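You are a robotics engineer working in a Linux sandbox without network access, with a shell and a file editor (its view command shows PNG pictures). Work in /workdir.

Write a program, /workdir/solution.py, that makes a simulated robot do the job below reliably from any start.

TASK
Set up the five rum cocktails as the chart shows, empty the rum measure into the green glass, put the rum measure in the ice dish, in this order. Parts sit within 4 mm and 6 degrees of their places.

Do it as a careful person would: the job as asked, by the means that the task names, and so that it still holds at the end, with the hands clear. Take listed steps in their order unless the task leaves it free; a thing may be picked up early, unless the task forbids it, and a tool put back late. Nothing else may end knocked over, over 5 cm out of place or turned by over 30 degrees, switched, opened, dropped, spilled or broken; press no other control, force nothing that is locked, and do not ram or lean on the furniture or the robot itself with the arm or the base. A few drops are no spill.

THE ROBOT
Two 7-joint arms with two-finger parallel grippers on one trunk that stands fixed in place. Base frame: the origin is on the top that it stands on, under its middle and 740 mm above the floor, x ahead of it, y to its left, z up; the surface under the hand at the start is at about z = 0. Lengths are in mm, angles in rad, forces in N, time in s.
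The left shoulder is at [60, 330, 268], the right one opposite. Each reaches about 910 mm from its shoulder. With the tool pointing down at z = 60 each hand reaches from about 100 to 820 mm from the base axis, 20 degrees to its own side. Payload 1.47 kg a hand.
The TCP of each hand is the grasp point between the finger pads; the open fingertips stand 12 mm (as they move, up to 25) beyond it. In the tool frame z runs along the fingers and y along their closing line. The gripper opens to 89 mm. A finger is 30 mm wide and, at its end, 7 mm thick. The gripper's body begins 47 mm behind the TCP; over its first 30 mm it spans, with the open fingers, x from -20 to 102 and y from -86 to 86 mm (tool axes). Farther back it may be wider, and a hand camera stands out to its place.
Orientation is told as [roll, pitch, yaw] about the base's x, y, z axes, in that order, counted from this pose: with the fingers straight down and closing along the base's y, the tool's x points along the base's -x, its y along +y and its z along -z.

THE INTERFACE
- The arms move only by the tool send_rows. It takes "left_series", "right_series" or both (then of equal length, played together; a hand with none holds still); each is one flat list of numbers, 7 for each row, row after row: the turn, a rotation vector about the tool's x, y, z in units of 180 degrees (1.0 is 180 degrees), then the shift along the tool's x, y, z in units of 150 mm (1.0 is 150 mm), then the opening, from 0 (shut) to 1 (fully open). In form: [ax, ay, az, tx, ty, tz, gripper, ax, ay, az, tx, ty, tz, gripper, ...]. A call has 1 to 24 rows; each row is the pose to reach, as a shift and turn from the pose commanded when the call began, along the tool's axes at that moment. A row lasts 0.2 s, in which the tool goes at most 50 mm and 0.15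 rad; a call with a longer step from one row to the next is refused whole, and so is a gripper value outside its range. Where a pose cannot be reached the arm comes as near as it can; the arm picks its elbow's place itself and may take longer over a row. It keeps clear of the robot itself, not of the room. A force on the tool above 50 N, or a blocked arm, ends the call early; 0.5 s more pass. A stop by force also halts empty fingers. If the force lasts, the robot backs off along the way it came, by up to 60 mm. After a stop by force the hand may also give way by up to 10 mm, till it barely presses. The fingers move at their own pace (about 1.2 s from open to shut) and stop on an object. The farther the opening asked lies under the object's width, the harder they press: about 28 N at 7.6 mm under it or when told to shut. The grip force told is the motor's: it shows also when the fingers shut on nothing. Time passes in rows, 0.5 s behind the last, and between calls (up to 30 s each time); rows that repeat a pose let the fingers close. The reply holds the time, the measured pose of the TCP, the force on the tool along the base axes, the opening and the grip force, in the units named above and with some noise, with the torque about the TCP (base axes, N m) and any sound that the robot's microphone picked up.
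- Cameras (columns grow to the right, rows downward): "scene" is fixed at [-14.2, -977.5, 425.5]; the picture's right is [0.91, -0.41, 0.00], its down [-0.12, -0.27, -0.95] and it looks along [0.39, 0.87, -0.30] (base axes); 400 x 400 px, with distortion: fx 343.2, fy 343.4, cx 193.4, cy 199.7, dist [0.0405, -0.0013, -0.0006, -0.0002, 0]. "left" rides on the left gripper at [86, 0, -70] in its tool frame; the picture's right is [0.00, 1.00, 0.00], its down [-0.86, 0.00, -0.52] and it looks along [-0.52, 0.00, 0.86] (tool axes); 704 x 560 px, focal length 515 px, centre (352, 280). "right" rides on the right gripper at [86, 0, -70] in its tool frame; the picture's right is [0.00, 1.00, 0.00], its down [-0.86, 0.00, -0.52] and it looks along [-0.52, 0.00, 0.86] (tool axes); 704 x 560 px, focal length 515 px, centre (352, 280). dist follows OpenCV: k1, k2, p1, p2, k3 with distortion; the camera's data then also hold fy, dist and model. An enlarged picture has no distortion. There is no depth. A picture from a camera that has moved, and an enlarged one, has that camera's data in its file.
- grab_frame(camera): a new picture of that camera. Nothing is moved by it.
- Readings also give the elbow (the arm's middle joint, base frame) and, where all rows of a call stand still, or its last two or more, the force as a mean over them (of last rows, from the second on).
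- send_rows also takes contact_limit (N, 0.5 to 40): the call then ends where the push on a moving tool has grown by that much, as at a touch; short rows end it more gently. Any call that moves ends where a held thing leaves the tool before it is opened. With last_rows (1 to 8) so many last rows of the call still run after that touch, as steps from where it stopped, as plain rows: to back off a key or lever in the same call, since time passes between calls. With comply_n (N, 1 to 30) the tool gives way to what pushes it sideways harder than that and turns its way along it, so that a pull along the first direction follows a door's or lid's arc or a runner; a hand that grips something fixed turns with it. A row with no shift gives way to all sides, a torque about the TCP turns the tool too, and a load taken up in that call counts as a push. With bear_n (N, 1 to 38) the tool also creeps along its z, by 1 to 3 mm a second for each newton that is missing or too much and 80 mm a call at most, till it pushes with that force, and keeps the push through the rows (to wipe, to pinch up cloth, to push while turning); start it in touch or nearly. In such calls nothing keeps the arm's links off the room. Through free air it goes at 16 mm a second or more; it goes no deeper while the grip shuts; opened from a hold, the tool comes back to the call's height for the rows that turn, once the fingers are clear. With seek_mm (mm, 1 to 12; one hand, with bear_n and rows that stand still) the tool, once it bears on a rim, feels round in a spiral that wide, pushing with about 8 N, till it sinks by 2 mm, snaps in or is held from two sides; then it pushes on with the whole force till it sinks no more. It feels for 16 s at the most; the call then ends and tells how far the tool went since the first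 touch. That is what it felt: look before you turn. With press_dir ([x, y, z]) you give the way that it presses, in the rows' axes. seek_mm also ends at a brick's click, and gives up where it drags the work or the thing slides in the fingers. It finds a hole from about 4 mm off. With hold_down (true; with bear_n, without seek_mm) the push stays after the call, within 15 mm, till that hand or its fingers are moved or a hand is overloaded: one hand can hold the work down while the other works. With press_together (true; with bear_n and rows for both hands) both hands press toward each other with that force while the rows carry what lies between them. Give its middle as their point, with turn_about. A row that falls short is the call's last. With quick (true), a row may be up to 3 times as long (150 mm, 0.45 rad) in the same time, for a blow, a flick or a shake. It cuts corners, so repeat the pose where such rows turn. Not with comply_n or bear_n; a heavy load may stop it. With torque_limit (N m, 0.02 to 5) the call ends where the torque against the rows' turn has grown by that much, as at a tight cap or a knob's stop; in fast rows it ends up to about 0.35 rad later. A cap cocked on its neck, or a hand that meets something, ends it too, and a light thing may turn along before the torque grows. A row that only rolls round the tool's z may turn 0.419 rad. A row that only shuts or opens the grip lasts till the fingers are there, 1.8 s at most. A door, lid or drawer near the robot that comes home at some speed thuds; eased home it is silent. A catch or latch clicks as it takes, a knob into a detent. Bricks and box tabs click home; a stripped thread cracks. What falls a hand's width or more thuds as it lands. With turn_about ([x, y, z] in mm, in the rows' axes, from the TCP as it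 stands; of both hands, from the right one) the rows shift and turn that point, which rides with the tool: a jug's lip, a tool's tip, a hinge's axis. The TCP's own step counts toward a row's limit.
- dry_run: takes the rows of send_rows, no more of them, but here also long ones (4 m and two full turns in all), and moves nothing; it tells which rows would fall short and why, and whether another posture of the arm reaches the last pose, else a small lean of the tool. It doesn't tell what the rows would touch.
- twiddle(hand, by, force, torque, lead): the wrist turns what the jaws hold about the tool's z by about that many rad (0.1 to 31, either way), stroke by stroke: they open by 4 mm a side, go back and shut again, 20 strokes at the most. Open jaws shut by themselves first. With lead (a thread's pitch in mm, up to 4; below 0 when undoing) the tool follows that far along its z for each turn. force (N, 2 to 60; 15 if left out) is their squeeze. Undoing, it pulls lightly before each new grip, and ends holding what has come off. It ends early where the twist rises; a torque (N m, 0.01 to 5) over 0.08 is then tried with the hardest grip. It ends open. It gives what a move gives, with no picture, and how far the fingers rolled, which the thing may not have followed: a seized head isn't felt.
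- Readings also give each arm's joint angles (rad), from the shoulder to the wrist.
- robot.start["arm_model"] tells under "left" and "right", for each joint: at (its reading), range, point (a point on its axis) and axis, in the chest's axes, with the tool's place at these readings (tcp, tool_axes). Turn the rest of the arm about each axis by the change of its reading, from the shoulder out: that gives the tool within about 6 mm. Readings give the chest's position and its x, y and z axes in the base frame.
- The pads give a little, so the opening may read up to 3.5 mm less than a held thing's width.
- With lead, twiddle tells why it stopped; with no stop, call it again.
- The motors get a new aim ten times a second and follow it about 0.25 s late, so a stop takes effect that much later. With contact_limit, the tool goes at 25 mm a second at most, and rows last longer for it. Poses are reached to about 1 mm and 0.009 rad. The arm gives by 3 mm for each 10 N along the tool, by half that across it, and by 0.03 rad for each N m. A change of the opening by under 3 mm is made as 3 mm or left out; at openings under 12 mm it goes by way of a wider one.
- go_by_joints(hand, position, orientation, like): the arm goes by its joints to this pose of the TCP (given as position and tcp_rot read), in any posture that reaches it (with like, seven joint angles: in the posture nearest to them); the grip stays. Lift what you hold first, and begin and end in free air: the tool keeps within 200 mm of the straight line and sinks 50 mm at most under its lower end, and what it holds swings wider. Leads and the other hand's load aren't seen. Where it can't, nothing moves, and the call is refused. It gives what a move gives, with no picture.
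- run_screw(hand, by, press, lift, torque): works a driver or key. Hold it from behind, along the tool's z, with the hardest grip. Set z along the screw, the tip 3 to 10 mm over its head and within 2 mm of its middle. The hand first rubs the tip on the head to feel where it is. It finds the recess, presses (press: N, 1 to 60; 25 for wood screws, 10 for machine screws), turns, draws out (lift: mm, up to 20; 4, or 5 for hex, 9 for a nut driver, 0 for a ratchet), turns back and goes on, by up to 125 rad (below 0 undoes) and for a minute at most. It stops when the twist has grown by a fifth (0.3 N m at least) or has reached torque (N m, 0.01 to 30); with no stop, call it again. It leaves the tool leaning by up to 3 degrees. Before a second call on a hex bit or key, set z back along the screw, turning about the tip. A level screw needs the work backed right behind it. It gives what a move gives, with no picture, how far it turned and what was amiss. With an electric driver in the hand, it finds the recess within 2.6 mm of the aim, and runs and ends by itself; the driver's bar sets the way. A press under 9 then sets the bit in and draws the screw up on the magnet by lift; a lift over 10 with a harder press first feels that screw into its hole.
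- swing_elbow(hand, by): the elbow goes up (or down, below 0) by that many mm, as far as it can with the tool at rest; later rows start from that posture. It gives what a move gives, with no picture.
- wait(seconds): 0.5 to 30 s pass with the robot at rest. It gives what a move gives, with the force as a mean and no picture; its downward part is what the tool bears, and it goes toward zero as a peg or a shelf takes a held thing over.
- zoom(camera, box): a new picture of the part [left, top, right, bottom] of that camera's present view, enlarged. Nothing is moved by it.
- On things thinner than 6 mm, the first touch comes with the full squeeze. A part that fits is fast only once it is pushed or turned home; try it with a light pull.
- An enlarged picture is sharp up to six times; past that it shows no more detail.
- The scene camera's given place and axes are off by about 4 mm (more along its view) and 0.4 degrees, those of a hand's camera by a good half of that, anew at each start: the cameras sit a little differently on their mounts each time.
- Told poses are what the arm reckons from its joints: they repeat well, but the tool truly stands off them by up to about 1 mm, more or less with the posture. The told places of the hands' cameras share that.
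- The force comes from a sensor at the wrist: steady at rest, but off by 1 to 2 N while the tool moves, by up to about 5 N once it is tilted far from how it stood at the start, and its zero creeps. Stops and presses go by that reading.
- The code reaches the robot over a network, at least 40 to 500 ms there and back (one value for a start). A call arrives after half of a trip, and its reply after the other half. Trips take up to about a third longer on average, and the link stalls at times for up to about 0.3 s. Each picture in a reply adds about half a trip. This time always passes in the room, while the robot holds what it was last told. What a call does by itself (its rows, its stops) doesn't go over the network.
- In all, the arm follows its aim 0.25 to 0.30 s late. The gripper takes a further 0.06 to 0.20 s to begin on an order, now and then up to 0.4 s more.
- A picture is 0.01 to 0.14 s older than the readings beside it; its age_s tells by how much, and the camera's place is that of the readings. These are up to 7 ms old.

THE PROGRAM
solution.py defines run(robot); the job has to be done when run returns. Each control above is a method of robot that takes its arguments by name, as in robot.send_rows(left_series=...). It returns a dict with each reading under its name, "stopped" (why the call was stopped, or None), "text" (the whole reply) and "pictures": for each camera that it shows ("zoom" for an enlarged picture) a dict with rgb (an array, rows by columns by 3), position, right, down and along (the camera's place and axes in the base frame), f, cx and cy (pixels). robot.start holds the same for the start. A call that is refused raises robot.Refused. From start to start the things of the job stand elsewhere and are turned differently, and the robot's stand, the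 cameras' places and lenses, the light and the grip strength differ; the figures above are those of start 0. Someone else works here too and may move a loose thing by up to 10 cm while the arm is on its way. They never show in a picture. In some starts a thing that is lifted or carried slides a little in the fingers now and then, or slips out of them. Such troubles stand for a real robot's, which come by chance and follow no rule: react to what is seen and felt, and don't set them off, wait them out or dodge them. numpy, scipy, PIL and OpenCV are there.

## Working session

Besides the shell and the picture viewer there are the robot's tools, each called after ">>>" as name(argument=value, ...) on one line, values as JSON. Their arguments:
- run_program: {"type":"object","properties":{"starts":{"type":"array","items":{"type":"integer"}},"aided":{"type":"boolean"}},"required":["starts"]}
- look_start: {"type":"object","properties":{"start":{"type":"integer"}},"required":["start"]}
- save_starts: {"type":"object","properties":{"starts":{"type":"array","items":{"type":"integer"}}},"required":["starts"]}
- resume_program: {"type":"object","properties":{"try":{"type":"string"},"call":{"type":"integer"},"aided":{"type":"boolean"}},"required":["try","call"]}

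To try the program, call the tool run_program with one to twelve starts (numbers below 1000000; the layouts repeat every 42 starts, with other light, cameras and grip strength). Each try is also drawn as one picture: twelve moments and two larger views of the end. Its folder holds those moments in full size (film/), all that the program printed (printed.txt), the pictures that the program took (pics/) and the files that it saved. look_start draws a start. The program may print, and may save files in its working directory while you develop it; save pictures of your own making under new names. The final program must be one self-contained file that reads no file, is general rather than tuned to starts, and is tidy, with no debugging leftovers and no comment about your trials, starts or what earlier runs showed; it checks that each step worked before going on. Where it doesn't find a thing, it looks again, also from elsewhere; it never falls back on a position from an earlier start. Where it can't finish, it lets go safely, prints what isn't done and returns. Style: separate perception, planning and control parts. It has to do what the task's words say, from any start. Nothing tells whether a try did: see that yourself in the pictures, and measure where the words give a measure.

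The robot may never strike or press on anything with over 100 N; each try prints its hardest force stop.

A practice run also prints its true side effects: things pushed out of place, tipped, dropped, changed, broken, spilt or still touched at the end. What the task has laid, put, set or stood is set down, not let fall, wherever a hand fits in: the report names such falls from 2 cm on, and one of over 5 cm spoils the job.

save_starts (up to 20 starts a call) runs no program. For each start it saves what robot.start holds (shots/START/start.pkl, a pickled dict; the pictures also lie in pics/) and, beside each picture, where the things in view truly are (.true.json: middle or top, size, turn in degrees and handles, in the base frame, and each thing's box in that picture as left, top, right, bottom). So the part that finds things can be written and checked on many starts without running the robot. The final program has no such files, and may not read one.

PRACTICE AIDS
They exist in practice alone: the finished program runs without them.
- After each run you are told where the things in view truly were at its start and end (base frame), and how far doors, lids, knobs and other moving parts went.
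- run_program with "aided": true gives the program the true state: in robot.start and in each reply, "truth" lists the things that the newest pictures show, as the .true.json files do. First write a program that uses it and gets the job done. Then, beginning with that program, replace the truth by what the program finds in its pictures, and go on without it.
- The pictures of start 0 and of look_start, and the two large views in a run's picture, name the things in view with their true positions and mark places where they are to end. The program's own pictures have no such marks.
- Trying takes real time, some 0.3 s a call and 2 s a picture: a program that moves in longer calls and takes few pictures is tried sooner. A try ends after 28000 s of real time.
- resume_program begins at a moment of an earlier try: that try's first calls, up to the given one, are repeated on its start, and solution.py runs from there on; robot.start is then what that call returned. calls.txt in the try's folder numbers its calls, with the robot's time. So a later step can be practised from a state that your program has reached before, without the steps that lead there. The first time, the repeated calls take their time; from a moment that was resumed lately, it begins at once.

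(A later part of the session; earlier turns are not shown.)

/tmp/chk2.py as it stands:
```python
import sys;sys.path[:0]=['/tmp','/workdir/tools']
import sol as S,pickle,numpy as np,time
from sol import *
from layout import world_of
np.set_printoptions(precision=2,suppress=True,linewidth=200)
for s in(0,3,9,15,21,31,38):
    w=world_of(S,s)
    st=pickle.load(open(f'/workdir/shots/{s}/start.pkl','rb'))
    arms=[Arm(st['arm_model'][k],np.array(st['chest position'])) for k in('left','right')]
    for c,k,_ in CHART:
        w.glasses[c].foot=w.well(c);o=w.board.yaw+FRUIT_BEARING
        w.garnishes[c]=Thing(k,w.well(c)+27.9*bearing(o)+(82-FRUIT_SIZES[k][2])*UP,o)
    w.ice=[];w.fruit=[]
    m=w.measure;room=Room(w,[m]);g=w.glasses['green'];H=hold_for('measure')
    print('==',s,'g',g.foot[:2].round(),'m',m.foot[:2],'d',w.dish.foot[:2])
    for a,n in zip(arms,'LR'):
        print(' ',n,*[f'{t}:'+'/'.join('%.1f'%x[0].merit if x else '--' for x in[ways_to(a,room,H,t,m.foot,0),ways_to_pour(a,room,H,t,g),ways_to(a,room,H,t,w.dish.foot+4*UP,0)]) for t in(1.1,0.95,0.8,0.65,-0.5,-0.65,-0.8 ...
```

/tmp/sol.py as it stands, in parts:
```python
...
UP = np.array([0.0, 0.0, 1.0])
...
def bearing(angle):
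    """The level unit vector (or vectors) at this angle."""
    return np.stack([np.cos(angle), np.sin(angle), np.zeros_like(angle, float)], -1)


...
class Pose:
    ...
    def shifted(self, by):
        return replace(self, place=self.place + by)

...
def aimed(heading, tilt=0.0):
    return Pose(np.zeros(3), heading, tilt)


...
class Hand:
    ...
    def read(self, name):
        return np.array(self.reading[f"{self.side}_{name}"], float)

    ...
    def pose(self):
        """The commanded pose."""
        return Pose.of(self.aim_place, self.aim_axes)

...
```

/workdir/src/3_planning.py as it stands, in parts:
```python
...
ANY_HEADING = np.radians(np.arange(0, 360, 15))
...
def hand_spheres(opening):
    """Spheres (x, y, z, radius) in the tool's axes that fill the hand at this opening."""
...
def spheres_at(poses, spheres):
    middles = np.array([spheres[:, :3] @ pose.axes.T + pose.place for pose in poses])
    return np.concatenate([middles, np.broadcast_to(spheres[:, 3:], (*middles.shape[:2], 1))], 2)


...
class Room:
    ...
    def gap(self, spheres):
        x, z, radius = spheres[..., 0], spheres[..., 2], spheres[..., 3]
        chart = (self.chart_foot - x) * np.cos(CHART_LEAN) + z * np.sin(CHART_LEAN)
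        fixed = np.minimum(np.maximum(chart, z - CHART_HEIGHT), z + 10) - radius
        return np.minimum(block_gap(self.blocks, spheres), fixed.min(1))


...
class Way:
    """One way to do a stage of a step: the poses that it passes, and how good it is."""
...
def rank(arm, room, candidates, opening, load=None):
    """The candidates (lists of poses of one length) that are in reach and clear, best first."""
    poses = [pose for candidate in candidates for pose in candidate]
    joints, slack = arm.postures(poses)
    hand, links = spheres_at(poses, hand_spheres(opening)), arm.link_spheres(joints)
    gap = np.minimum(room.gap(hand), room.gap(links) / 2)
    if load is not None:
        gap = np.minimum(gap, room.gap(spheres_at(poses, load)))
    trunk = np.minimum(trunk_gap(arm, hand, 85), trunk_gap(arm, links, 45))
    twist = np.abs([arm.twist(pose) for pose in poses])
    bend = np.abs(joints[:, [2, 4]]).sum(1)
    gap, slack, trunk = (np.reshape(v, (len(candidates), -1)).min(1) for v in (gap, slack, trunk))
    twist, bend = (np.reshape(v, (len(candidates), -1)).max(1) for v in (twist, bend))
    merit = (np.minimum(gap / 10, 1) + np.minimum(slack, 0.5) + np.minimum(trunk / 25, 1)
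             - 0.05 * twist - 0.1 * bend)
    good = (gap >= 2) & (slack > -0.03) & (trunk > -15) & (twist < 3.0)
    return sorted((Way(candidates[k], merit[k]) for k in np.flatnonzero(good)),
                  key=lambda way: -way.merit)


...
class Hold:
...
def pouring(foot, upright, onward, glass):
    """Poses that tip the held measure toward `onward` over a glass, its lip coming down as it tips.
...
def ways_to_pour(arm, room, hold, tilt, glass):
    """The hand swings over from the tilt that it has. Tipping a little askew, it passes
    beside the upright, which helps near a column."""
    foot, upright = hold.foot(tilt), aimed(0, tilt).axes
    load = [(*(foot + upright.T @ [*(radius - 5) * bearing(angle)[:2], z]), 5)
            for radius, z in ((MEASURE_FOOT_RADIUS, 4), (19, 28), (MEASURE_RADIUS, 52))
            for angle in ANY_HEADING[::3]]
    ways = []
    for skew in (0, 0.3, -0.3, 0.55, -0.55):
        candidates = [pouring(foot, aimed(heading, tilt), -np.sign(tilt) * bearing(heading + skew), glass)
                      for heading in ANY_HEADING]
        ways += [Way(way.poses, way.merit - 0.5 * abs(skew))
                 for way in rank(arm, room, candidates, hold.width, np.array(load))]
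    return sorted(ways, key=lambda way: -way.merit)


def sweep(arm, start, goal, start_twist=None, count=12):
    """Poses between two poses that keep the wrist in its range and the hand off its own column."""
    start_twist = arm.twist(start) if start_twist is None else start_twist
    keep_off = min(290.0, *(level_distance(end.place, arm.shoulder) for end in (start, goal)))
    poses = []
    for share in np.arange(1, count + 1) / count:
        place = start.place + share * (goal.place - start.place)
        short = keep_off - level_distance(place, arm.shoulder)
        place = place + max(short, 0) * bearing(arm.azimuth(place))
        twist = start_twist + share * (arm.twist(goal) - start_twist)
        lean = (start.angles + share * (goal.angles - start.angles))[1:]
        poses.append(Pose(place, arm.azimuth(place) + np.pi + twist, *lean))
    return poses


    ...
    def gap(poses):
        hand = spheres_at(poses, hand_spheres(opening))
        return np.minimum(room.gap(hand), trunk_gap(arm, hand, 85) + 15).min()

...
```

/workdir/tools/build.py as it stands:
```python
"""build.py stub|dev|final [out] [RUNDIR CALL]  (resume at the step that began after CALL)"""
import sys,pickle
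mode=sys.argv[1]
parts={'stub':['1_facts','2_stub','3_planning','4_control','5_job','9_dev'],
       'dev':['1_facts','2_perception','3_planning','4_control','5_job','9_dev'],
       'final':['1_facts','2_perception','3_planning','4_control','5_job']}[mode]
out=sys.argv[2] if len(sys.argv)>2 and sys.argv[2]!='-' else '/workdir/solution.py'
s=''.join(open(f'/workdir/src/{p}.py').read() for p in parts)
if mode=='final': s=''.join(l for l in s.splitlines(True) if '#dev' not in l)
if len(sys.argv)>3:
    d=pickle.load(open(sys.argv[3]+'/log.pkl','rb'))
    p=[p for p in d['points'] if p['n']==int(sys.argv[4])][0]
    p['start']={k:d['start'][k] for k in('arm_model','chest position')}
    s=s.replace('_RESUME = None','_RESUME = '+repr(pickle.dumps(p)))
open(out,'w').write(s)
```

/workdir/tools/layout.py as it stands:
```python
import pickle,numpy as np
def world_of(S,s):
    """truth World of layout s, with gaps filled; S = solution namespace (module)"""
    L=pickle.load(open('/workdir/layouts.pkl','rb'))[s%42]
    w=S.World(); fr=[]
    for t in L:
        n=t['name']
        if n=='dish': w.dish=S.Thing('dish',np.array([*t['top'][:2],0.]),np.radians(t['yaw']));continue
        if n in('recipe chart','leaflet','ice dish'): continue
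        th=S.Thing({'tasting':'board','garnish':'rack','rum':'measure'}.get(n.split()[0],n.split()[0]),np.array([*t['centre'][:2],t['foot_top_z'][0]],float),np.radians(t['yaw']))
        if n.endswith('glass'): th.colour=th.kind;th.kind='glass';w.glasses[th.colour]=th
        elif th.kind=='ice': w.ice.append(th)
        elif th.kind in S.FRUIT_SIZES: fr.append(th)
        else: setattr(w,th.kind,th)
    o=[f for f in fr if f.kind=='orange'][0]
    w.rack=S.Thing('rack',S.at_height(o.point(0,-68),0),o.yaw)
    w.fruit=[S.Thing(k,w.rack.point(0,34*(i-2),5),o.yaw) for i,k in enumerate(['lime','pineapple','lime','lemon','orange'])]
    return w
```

```bash
cd /workdir && python3 - <<'E'
s=open('src/3_planning.py').read()
a=s.index("    ways = []\n    for skew in"); b=s.index("def sweep(")
s=s[:a]+'''    spheres = np.vstack([hand_spheres(hold.width), load])
    ways = []
    for skew in (0, 0.3, -0.3, 0.55, -0.55):
        candidates = []
        for heading in ANY_HEADING:
            onward = -np.sign(tilt) * bearing(heading + skew)
            poses = pouring(foot, aimed(heading, tilt), onward, glass)
            lift = max(8 - room.gap(spheres_at(poses, spheres)).min(), 0)
            if lift < 16:
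                candidates.append([pose.shifted(lift * UP) for pose in poses])
        for way in rank(arm, room, candidates, hold.width, np.array(load)):
            ways.append(Way(way.poses, way.merit - 0.5 * abs(skew)))
    return sorted(ways, key=lambda way: -way.merit)


'''+s[b:]
s=s.replace('''    poses = [pose for candidate in candidates for pose in candidate]
    joints''','''    poses = [pose for candidate in candidates for pose in candidate]
    if not poses:
        return []
    joints''')
open('src/3_planning.py','w').write(s)
E
python3 tools/build.py stub /tmp/sol.py; time python3 /tmp/chk2.py
```

```text
== 0 g [ 160. -202.] m [416. 219.] d [320. 391.]
  L 1.1:2.1/1.3/1.9 0.95:2.2/1.2/1.8 0.8:2.3/0.9/1.8 0.65:2.3/0.7/1.9 -0.5:2.4/0.1/2.2 -0.65:2.4/0.7/2.1 -0.8:2.4/1.0/2.2
  R 1.1:2.3/1.6/2.2 0.95:2.3/1.7/2.1 0.8:2.5/1.5/2.1 0.65:2.5/1.1/2.1 -0.5:2.4/0.8/2.0 -0.65:2.4/1.2/2.0 -0.8:2.3/1.6/2.0
== 3 g [180. 216.] m [501. 411.] d [332. 441.]
  L 1.1:2.2/1.7/1.9 0.95:2.2/1.7/1.8 0.8:2.2/1.6/1.9 0.65:2.3/1.4/1.9 -0.5:2.2/1.3/2.2 -0.65:2.2/1.4/2.1 -0.8:1.7/1.6/2.2
  R 1.1:2.3/1.7/2.2 0.95:2.3/1.9/2.1 0.8:1.9/1.8/2.2 0.65:--/1.3/2.1 -0.5:--/0.5/2.0 -0.65:--/1.2/2.0 -0.8:1.7/1.5/2.0
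== 9 g [241. 354.] m [421. 388.] d [191. 556.]
  L 1.1:2.1/1.8/1.8 0.95:2.2/1.7/1.8 0.8:2.3/1.4/1.8 0.65:2.3/1.0/1.9 -0.5:2.4/1.3/2.2 -0.65:2.4/1.5/2.2 -0.8:2.4/1.6/2.2
  R 1.1:2.3/--/-- 0.95:2.3/--/-- 0.8:2.4/--/-- 0.65:2.5/--/-- -0.5:2.3/--/-- -0.65:2.3/--/-- -0.8:2.3/--/--
== 15 g [ 137. -185.] m [368. 275.] d [230. 353.]
  L 1.1:2.0/1.1/1.8 0.95:2.1/0.9/1.7 0.8:2.2/0.9/1.7 0.65:2.3/1.2/1.7 -0.5:2.5/0.6/2.0 -0.65:2.5/0.7/2.1 -0.8:2.5/0.6/2.2
  R 1.1:2.3/1.6/2.2 0.95:2.3/1.7/2.1 0.8:2.4/1.1/2.0 0.65:2.5/1.3/2.0 -0.5:2.4/1.2/2.0 -0.65:2.3/1.3/2.0 -0.8:2.3/1.2/2.0
== 21 g [235. 256.] m [441. 394.] d [192. 449.]
  L 1.1:2.1/1.8/1.8 0.95:2.2/1.8/1.7 0.8:2.3/1.6/1.7 0.65:2.3/1.4/1.7 -0.5:2.4/1.4/2.0 -0.65:2.3/1.5/2.1 -0.8:2.3/1.7/2.2
  R 1.1:2.4/1.7/1.5 0.95:2.4/1.6/1.7 0.8:2.5/1.7/1.5 0.65:2.5/1.4/1.3 -0.5:2.1/1.5/0.9 -0.65:2.3/1.0/1.3 -0.8:2.3/1.8/1.5
== 31 g [ 172. -220.] m [300.  64.] d [228. 376.]
  L 1.1:2.1/1.2/1.8 0.95:2.2/1.4/1.7 0.8:2.2/1.0/1.7 0.65:2.3/0.8/1.7 -0.5:2.5/0.5/2.0 -0.65:2.5/0.6/2.1 -0.8:2.5/0.9/2.2
  R 1.1:2.3/1.6/2.2 0.95:2.3/1.7/2.1 0.8:2.3/1.5/2.0 0.65:2.4/1.3/2.0 -0.5:2.5/0.8/2.0 -0.65:2.5/1.3/2.0 -0.8:2.5/1.6/2.0
== 38 g [248. 314.] m [439. 484.] d [224. 557.]
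  L 1.1:2.2/1.8/1.9 0.95:2.2/1.8/1.8 0.8:2.3/1.6/1.8 0.65:2.3/1.3/1.9 -0.5:2.4/1.3/2.2 -0.65:2.4/1.5/2.1 -0.8:2.3/1.7/2.2
  R 1.1:--/0.5/-- 0.95:--/0.3/-- 0.8:--/0.3/-- 0.65:--/0.4/-- -0.5:--/-0.2/-- -0.65:--/-0.5/-- -0.8:--/0.2/--
real	0m51.918s
user	0m49.277s
sys	0m1.152s
```

```bash
cd /workdir && ls && wc -l src/*.py tools/*.py
```

```text
layouts.pkl
pics
runs
shots
solution.py
src
start0
tmp
tools
  164 src/1_facts.py
   34 src/2_stub.py
  277 src/3_planning.py
  162 src/4_control.py
  298 src/5_job.py
   58 src/9_dev.py
   30 tools/base.py
   15 tools/build.py
    7 tools/exp.py
   18 tools/layout.py
   11 tools/lg.py
   16 tools/mont.py
   23 tools/vis.py
 1113 total
```

```bash
cd /workdir && cat src/1_facts.py src/2_stub.py
```

```text
"""Five rum cocktails: glasses onto the tasting board, ice, fruit, then the rum.

The file has five parts: facts and geometry, perception, planning, control, and the job.
Lengths are in mm, angles in rad and forces in N; places are in the robot's base frame.
"""
from dataclasses import dataclass, field, replace
from functools import cached_property

import cv2
import numpy as np
from scipy import ndimage, optimize
from scipy.spatial.transform import Rotation

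# ======================================================================================
# Facts and geometry
# ======================================================================================

# The chart, in the order of the names on the board: glass, fruit, and the turn of the ice
# block against the board as the top view draws it (None: no ice).
CHART = (
    ("green", "lime", np.radians(0)),
    ("blue", "lime", np.radians(25)),
    ("orange", "orange", np.radians(50)),
    ("yellow", "pineapple", None),
    ("red", "lemon", None),
)
COLOURS = tuple(row[0] for row in CHART)
FRUIT_BEARING = np.radians(30)  # where on the rim the top view draws the fruit

BOARD_HALF, BOARD_TOP = (240.0, 56.0), 22.0
WELL_PITCH, WELL_OFFSET, WELL_RADIUS, WELL_FLOOR = 92.0, 12.0, 26.8, 13.0
LABEL_OFFSET, LABEL_HALF = -40.0, (42.0, 9.6)
GLASS_HEIGHT, GLASS_RADIUS, RIM_RADIUS = 82.0, 29.0, 27.9
FOOT_RADIUS, GLASS_FLOOR = 25.5, 14.5
ICE_SIDE = 31.0
DISH_HALF, DISH_TOP, DISH_FLOOR = 67.5, 14.0, 4.0
MEASURE_HEIGHT, MEASURE_RADIUS, MEASURE_FOOT_RADIUS = 56.0, 21.5, 17.0
RACK_HALF, RACK_TOP, RACK_FLOOR, RACK_PITCH = (34.0, 88.0), 17.0, 5.0, 34.0
FRUIT_THICKNESS, SLIT_WIDTH = 7.0, 4.4
FRUIT_SIZES = {  # width, height and depth of the slit
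    "lime": (44.0, 43.0, 24.5),
    "lemon": (50.0, 49.0, 27.5),
    "orange": (56.0, 55.0, 30.5),
    "pineapple": (50.0, 44.0, 22.5),
}

FULL_OPENING = 88.9
CAMERA_PLACE = np.array([85.7, 0.2, -70.6])  # in the tool's axes
CAMERA_SLANT = 0.544  # between the camera's view and the fingers
TOOL_DOWN = np.diag([-1.0, 1.0, -1.0])
UP = np.array([0.0, 0.0, 1.0])


class Trouble(Exception):
    """A step did not work out."""


def wrap(angle, period=2 * np.pi):
    return (angle + period / 2) % period - period / 2


def bearing(angle):
    """The level unit vector (or vectors) at this angle."""
    return np.stack([np.cos(angle), np.sin(angle), np.zeros_like(angle, float)], -1)


def level_distance(a, b):
    return float(np.hypot(a[0] - b[0], a[1] - b[1]))


def at_height(point, z):
    return np.array([point[0], point[1], z], float)


def tip_reach(opening):
    """How far the fingertips stand beyond the TCP; they swing on parallel links."""
    return float(np.sqrt(55.0**2 - (opening / 2 - 9.0) ** 2) - 30.0)


@dataclass(frozen=True)
class Pose:
    """A pose of the TCP. The camera looks toward `heading`; a positive `tilt` raises the camera
    over the fingers; `roll` takes the closing line out of level."""

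    place: np.ndarray
    heading: float
    tilt: float = 0.0
    roll: float = 0.0

    @staticmethod
    def of(place, axes):
        return Pose(place, *Rotation.from_matrix(axes @ TOOL_DOWN).as_euler("ZYX"))

    @cached_property
    def axes(self):
        return Rotation.from_euler("ZYX", self.angles).as_matrix() @ TOOL_DOWN

    @property
    def angles(self):
        return np.array([self.heading, self.tilt, self.roll])

    def shifted(self, by):
        return replace(self, place=self.place + by)

    def raised_to(self, z):
        return replace(self, place=at_height(self.place, z))

    def bringing(self, tool_point, target):
        """This pose, shifted so that a point given in the tool's axes is at the target."""
        return replace(self, place=target - self.axes @ tool_point)


def aimed(heading, tilt=0.0):
    return Pose(np.zeros(3), heading, tilt)


@dataclass(eq=False)
class Thing:
    """Something that stands upright: the middle of its underside, and its turn."""

    kind: str
    foot: np.ndarray
    yaw: float = 0.0
    colour: str = None  # of a glass

    def point(self, x, y, z=0.0):
        return self.foot + x * bearing(self.yaw) + y * bearing(self.yaw + np.pi / 2) + z * UP

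    @property
    def outline(self):
        """Half length, half width and corner radius as seen from above, and the top's height."""
        if self.kind in FRUIT_SIZES:
            width, height, _ = FRUIT_SIZES[self.kind]
            shape = width / 2, FRUIT_THICKNESS / 2, 0, height
        else:
            shape = {"board": (*BOARD_HALF, 0, BOARD_TOP), "rack": (*RACK_HALF, 0, RACK_TOP),
                     "dish": (DISH_HALF, DISH_HALF, 0, DISH_TOP),
                     "ice": (ICE_SIDE / 2, ICE_SIDE / 2, 0, ICE_SIDE),
                     "measure": (0, 0, MEASURE_RADIUS, MEASURE_HEIGHT),
                     "glass": (0, 0, GLASS_RADIUS, GLASS_HEIGHT)}[self.kind]
        return *shape[:3], self.foot[2] + shape[3]


@dataclass
class World:
    """What is known about the things on the counter."""

    board: Thing = None
    dish: Thing = None
    rack: Thing = None
    measure: Thing = None
    glasses: dict = field(default_factory=dict)  # by colour
    ice: list = field(default_factory=list)  # not yet in a glass
    fruit: list = field(default_factory=list)  # not yet on a rim
    garnishes: dict = field(default_factory=dict)  # fruit on a rim, by the glass's colour

    def things(self):
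        things = [self.board, self.dish, self.rack, self.measure, *self.glasses.values(),
                  *self.ice, *self.fruit, *self.garnishes.values()]
        return [thing for thing in things if thing is not None]

    def well(self, colour):
        along = (COLOURS.index(colour) - 2) * WELL_PITCH
        return self.board.point(along, WELL_OFFSET, WELL_FLOOR)


class Mount: pass
class View:
    def __init__(s,picture,mount,width): s.truth=picture.get('truth')
def _thing(t):
    n=t['name']
    if n=='dish': return Thing('dish',np.array([*t['top'][:2],0.]),np.radians(t['yaw']))
    k={'tasting':'board','garnish':'rack','rum':'measure'}.get(n.split()[0],n.split()[0])
    if n in('ice dish','recipe chart','leaflet') or 'centre' not in t: return Thing('x',np.zeros(3))
    th=Thing(k,np.array([*t['centre'][:2],t['foot_top_z'][0]],float),np.radians(t['yaw']))
    if n.endswith('glass'): th.kind,th.colour='glass',k
    return th
def find_all(views,world):
    T={}
    for v in views:
        for t in v.truth: T[t['name'],tuple(t.get('centre',t.get('top',[0])))]=_thing(t)
    T=list(T.values())
    world.glasses={t.colour:t for t in T if t.kind=='glass'}
    world.fruit=[t for t in T if t.kind in FRUIT_SIZES]
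    world.ice=[t for t in T if t.kind=='ice']
    for k in['board','dish','measure']: setattr(world,k,[t for t in T if t.kind==k][0])
    world.rack=Thing('rack',at_height(np.mean([f.foot for f in world.fruit],0),0),world.fruit[0].yaw)
    for f in world.fruit:
        f.foot=world.rack.point(0,34*round((f.foot-world.rack.foot)@bearing(f.yaw+np.pi/2)/34),5)
def locate(view,thing):
    c=[_thing(t) for t in view.truth]
    c=[t for t in c if t.kind==thing.kind and t.colour==thing.colour]
    if c:
        t=min(c,key=lambda t:np.linalg.norm(t.foot-thing.foot))
        d=level_distance(t.foot,thing.foot)
        if d>3: print('MOVED',thing.kind,round(d))
        if thing.kind not in('board',*FRUIT_SIZES) or d>2: thing.foot,thing.yaw=t.foot,t.yaw
    else: print('NOT SEEN',thing.kind)
```

```bash
cd /workdir && cat src/3_planning.py
```

```text
# ======================================================================================
# Planning
# ======================================================================================

CARRY_HEIGHT = 190.0  # of the TCP; what hangs from the hand then clears every garnish
CHART_FOOT, CHART_LEAN, CHART_HEIGHT = 500.0, np.radians(20), 265.0
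ANY_HEADING = np.radians(np.arange(0, 360, 15))
POUR_PATH = (  # the tip in degrees, and how far the lip is inside and above the glass's rim
    (22, 11, 42), (32, 12, 30), (45, 13, 20),
    (60, 14, 16), (75, 15, 14), (90, 17, 14), (105, 20, 14),
)


class Arm:
    """The kinematics of one arm, for judging poses before the robot is asked about them."""

    def __init__(self, model, chest):
        self.rest = np.array(model["at"])
        self.low, self.high = np.array(model["range"]).T
        self.points = np.array(model["point"]) + chest
        self.axes = np.array(model["axis"])
        self.tcp = np.array(model["tcp"]) + chest
        self.tool = np.array(model["tool_axes"]).T
        self.shoulder = self.points[0]
        self.swing_sense, self.roll_sense = np.sign(self.axes[[0, 6], 2])

    def azimuth(self, place):
        return np.arctan2(place[1] - self.shoulder[1], place[0] - self.shoulder[0])

    def twist(self, pose):
        """The heading against the arm's own direction: 0 in the middle of the wrist's range."""
        return wrap(pose.heading - self.azimuth(pose.place) - np.pi)

    def forward(self, joints):
        """Joint points, joint axes, TCP and tool axes for many postures at once."""
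        turn, shift = np.tile(np.eye(3), (len(joints), 1, 1)), np.zeros((len(joints), 3))
        points, axes = [], []
        for point, axis, angles in zip(self.points, self.axes, (joints - self.rest).T):
            points.append(turn @ point + shift)
            axes.append(turn @ axis)
            turn = turn @ Rotation.from_rotvec(angles[:, None] * axis).as_matrix()
            shift = points[-1] - turn @ point
        return np.stack(points, 1), np.stack(axes, 1), turn @ self.tcp + shift, turn @ self.tool

    def postures(self, poses):
        """Elbow-up postures for the poses, and how much room (rad) each leaves to the limits."""
        places, tools = np.array([p.place for p in poses]), np.array([p.axes for p in poses])
        joints = np.tile([0.0, -0.2, 0.0, 1.9, 0.0, 1.4, 0.0], (len(poses), 1))
        joints[:, 0] = [self.swing_sense * self.azimuth(place) for place in places]
        joints[:, 6] = [self.roll_sense * self.twist(pose) for pose in poses]
        for step in range(36):
            points, axes, tcp, tool = self.forward(joints)
            turn = Rotation.from_matrix(tools @ tool.transpose(0, 2, 1)).as_rotvec()
            error = np.hstack([(places - tcp) / 300, turn])[..., None]
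            jacobian = np.concatenate([np.cross(axes, tcp[:, None] - points) / 300, axes], 2)
            inverse = jacobian @ np.linalg.inv(
                jacobian.transpose(0, 2, 1) @ jacobian + 1e-3 * np.eye(6))
            pull = (joints * [0, 0, -0.4, 0, -0.1, 0, 0])[..., None] * (step < 28)
            change = (inverse @ (error - jacobian.transpose(0, 2, 1) @ pull) + pull)[..., 0]
            joints += change / np.maximum(1, np.abs(change).max(1, keepdims=True) / 0.3)
        slack = np.minimum(joints - self.low, self.high - joints).min(1)
        return joints, np.where(np.abs(error).max((1, 2)) < 0.01, slack, -1.0)

    def link_spheres(self, joints):
        """Spheres (x, y, z, radius) along the forearm and the wrist."""
        points = self.forward(joints)[0]
        elbow, wrist, flange = points[:, 3], points[:, 5], points[:, 6]
        middles = [wrist + (elbow - wrist) * share for share in (0, 0.2, 0.4, 0.7)]
        middles = np.stack(middles + [(wrist + flange) / 2], 1)
        return np.concatenate([middles, np.full(middles.shape[:2] + (1,), 55.0)], 2)


def hand_spheres(opening):
    """Spheres (x, y, z, radius) in the tool's axes that fill the hand at this opening."""
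    tip, half = tip_reach(opening), opening / 2
    spheres = [(90, 0, -81, 19), (58, 0, -106, 9), (0, 0, -180, 42), (0, 0, -225, 48)]
    for side in (-1, 1):
        spheres += [(x, side * (half + 3.5), tip - 3.5, 3.5) for x in (-12, 0, 12)]
        spheres += [(x, side * (half + 6.5), tip - back, 6.5)
                    for x in (-9, 9) for back in (16, 27, 38)]
        spheres += [(0, side * (half + 12), tip - 48, 11), (0, side * (half + 26), tip - 60, 9),
                    (0, side * (half * 0.8 + 43), tip - 76, 10)]
        spheres += [(0, side * 27, -70, 27), (0, side * 20, -102, 33), (0, side * 14, -132, 37)]
    return np.array(spheres, float)


def spheres_at(poses, spheres):
    middles = np.array([spheres[:, :3] @ pose.axes.T + pose.place for pose in poses])
    return np.concatenate([middles, np.broadcast_to(spheres[:, 3:], (*middles.shape[:2], 1))], 2)


def block_gap(blocks, spheres):
    """The least distance to upright blocks for each set of spheres (sets, spheres, 4).

    A block is x, y, yaw, half length, half width, corner radius and the height of its top.
    """
    x, y, yaw, half_x, half_y, corner, top = np.reshape(blocks, (-1, 7)).T
    dx, dy, z = spheres[..., :1] - x, spheres[..., 1:2] - y, spheres[..., 2:3]
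    out_x = np.abs(dx * np.cos(yaw) + dy * np.sin(yaw)) - half_x
    out_y = np.abs(dy * np.cos(yaw) - dx * np.sin(yaw)) - half_y
    aside = np.hypot(np.maximum(out_x, 0), np.maximum(out_y, 0)) - corner
    gaps = np.where((aside > 0) & (z > top), np.hypot(aside, z - top), np.maximum(aside, z - top))
    return (gaps - spheres[..., 3:]).min((1, 2), initial=1000.0)


def trunk_gap(arm, spheres, own_radius):
    """The gap to the middle post and the arms' columns, with the margins that the robot keeps."""
    x, y, _ = arm.shoulder
    return block_gap([(x, y, 0, 0, 0, own_radius, 330), (x, -y, 0, 0, 0, 97, 350),
                      (0, 0, 0, 0, 0, 60, 110), (-20, 0, 0, 0, 0, own_radius - 35, 800)], spheres)


class Room:
    """What must not be touched: the things on the counter, the counter and the charts."""

    def __init__(self, world, without=()):
        things = world.things()
        self.blocks = [(*thing.foot[:2], thing.yaw, *thing.outline) for thing in things
                       if thing not in without]
        # The charts lean back from behind everything that stands on the counter.
        self.chart_foot = max([CHART_FOOT] + [thing.foot[0] + 35 for thing in things])

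    def gap(self, spheres):
        x, z, radius = spheres[..., 0], spheres[..., 2], spheres[..., 3]
        chart = (self.chart_foot - x) * np.cos(CHART_LEAN) + z * np.sin(CHART_LEAN)
        fixed = np.minimum(np.maximum(chart, z - CHART_HEIGHT), z + 10) - radius
        return np.minimum(block_gap(self.blocks, spheres), fixed.min(1))


@dataclass
class Way:
    """One way to do a stage of a step: the poses that it passes, and how good it is."""

    poses: list
    merit: float = 0.0


def rank(arm, room, candidates, opening, load=None):
    """The candidates (lists of poses of one length) that are in reach and clear, best first."""
    poses = [pose for candidate in candidates for pose in candidate]
    if not poses:
        return []
    joints, slack = arm.postures(poses)
    hand, links = spheres_at(poses, hand_spheres(opening)), arm.link_spheres(joints)
    gap = np.minimum(room.gap(hand), room.gap(links) / 2)
    if load is not None:
        gap = np.minimum(gap, room.gap(spheres_at(poses, load)))
    trunk = np.minimum(trunk_gap(arm, hand, 85), trunk_gap(arm, links, 45))
    twist = np.abs([arm.twist(pose) for pose in poses])
    bend = np.abs(joints[:, [2, 4]]).sum(1)
    gap, slack, trunk = (np.reshape(v, (len(candidates), -1)).min(1) for v in (gap, slack, trunk))
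    twist, bend = (np.reshape(v, (len(candidates), -1)).max(1) for v in (twist, bend))
    merit = (np.minimum(gap / 10, 1) + np.minimum(slack, 0.5) + np.minimum(trunk / 25, 1)
             - 0.05 * twist - 0.1 * bend)
    good = (gap >= 2) & (slack > -0.03) & (trunk > -15) & (twist < 3.0)
    return sorted((Way(candidates[k], merit[k]) for k in np.flatnonzero(good)),
                  key=lambda way: -way.merit)


@dataclass(frozen=True)
class Hold:
    """How a kind of thing is held."""

    width: float  # of the thing between the fingers
    opening: float  # on the way to it
    squeezes: tuple  # the openings to ask for, the gentlest first
    height: float  # of the grip over the thing's foot
    by_tips: bool  # the height is that of the fingertips, else that of the TCP
    turns: tuple  # the headings that suit the thing, against its own yaw
    tilts: tuple  # the tilts that may be used, the best first

    def foot(self, tilt):
        """Where the thing's foot is in the tool's axes."""
        grip = [-12 * tilt * (len(self.turns) == 4), 0, tip_reach(self.width)]
        return np.multiply(grip, self.by_tips) - aimed(0, tilt).axes[2] * self.height


def hold_for(kind):
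    leans = (0.0, 0.25, -0.25, 0.45, -0.45, 0.65, -0.65)
    if kind in FRUIT_SIZES:  # barely squeezed: fruit is soft
        height = FRUIT_SIZES[kind][1] - 14
        return Hold(FRUIT_THICKNESS, 18.0, (6.3, 6.15, 6.0), height, True, (0, np.pi), leans)
    if kind == "ice":  # by its top edge: the fingers do not fit into a glass with it
        return Hold(ICE_SIDE, 46.0, (26.0,), ICE_SIDE - 7, True, tuple(ANY_HEADING[::6]), leans)
    if kind == "measure":  # leaning against the way that it will be tipped
        return Hold(42.0, 66.0, (36.0,), 40.0, False, tuple(ANY_HEADING),
                    (0.8, 0.95, 0.65, -0.5, -0.65))
    return Hold(57.0, 76.0, (50.0,), 62.0, False, tuple(ANY_HEADING), (0.0, 0.3, 0.6, -0.3, 0.85))


def from_above(pose):
    """The poses on the way straight down to a pose."""
    return [pose.raised_to(max(CARRY_HEIGHT, pose.place[2] + 35)), pose.shifted(35 * UP), pose]


def ways_to(arm, room, hold, tilt, foot, yaw):
    """The ways down to where a thing held so has its foot here and is turned by yaw."""
    poses = [aimed(yaw + turn, tilt).bringing(hold.foot(tilt), foot) for turn in hold.turns]
    return rank(arm, room, [from_above(pose) for pose in poses], hold.opening)


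def pouring(foot, upright, onward, glass):
    """Poses that tip the held measure toward `onward` over a glass, its lip coming down as it tips.

    `foot` is the measure's, in the tool's axes; in the pose `upright` it stands upright.
    """
    lip = foot + upright.axes.T @ (MEASURE_RADIUS * onward + MEASURE_HEIGHT * UP)
    poses = []
    for tip, inside, above in POUR_PATH:
        turn = Rotation.from_rotvec(np.radians(tip) * np.cross(UP, onward)).as_matrix()
        spot = glass.foot + (inside - RIM_RADIUS) * onward + (GLASS_HEIGHT + above) * UP
        poses.append(Pose.of(spot, turn @ upright.axes).bringing(lip, spot))
    return [poses[0].raised_to(max(CARRY_HEIGHT, poses[0].place[2]))] + poses


def ways_to_pour(arm, room, hold, tilt, glass):
    """The hand swings over from the tilt that it has. Tipping a little askew, it passes
    beside the upright, which helps near a column."""
    foot, upright = hold.foot(tilt), aimed(0, tilt).axes
    load = [(*(foot + upright.T @ [*(radius - 5) * bearing(angle)[:2], z]), 5)
            for radius, z in ((MEASURE_FOOT_RADIUS, 4), (19, 28), (MEASURE_RADIUS, 52))
            for angle in ANY_HEADING[::3]]
    spheres = np.vstack([hand_spheres(hold.width), load])
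    ways = []
    for skew in (0, 0.3, -0.3, 0.55, -0.55):
        candidates = []
        for heading in ANY_HEADING:
            onward = -np.sign(tilt) * bearing(heading + skew)
            poses = pouring(foot, aimed(heading, tilt), onward, glass)
            lift = max(8 - room.gap(spheres_at(poses, spheres)).min(), 0)
            if lift < 16:
                candidates.append([pose.shifted(lift * UP) for pose in poses])
        for way in rank(arm, room, candidates, hold.width, np.array(load)):
            ways.append(Way(way.poses, way.merit - 0.5 * abs(skew)))
    return sorted(ways, key=lambda way: -way.merit)


def sweep(arm, start, goal, start_twist=None, count=12):
    """Poses between two poses that keep the wrist in its range and the hand off its own column."""
    start_twist = arm.twist(start) if start_twist is None else start_twist
    keep_off = min(290.0, *(level_distance(end.place, arm.shoulder) for end in (start, goal)))
    poses = []
    for share in np.arange(1, count + 1) / count:
        place = start.place + share * (goal.place - start.place)
        short = keep_off - level_distance(place, arm.shoulder)
        place = place + max(short, 0) * bearing(arm.azimuth(place))
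        twist = start_twist + share * (arm.twist(goal) - start_twist)
        lean = (start.angles + share * (goal.angles - start.angles))[1:]
        poses.append(Pose(place, arm.azimuth(place) + np.pi + twist, *lean))
    return poses


def routes(arm, room, start, start_twist, goal, opening):
    """Routes through free air from one pose to another: the direct one, then some that turn
    the hand in the open. The ones that keep well clear come first."""
    height = max(start.place[2], goal.place[2])
    found = [sweep(arm, start, goal, start_twist)]
    for rise in (0, 130):
        for share in (0.5, 0.0, 1.0):
            place = np.array([370.0, start.place[1] + share * (goal.place[1] - start.place[1]),
                              height + rise])
            facing = arm.azimuth(place) + np.pi
            first = replace(start, place=place, heading=facing + np.clip(start_twist, -3, 3))
            second = replace(first, heading=facing + arm.twist(goal))
            found.append(sweep(arm, start, first, start_twist, 6)
                         + sweep(arm, first, second, count=8) + sweep(arm, second, goal, count=6))

    def gap(poses):
        hand = spheres_at(poses, hand_spheres(opening))
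        return np.minimum(room.gap(hand), trunk_gap(arm, hand, 85) + 15).min()

    enough = min(15.0, gap([start, goal]) - 1)
    gaps = [min(gap(route), enough) for route in found]
    order = sorted(range(len(found)), key=lambda k: -gaps[k])
    return [found[k] for k in order if gaps[k] >= min(enough, 0)]
```

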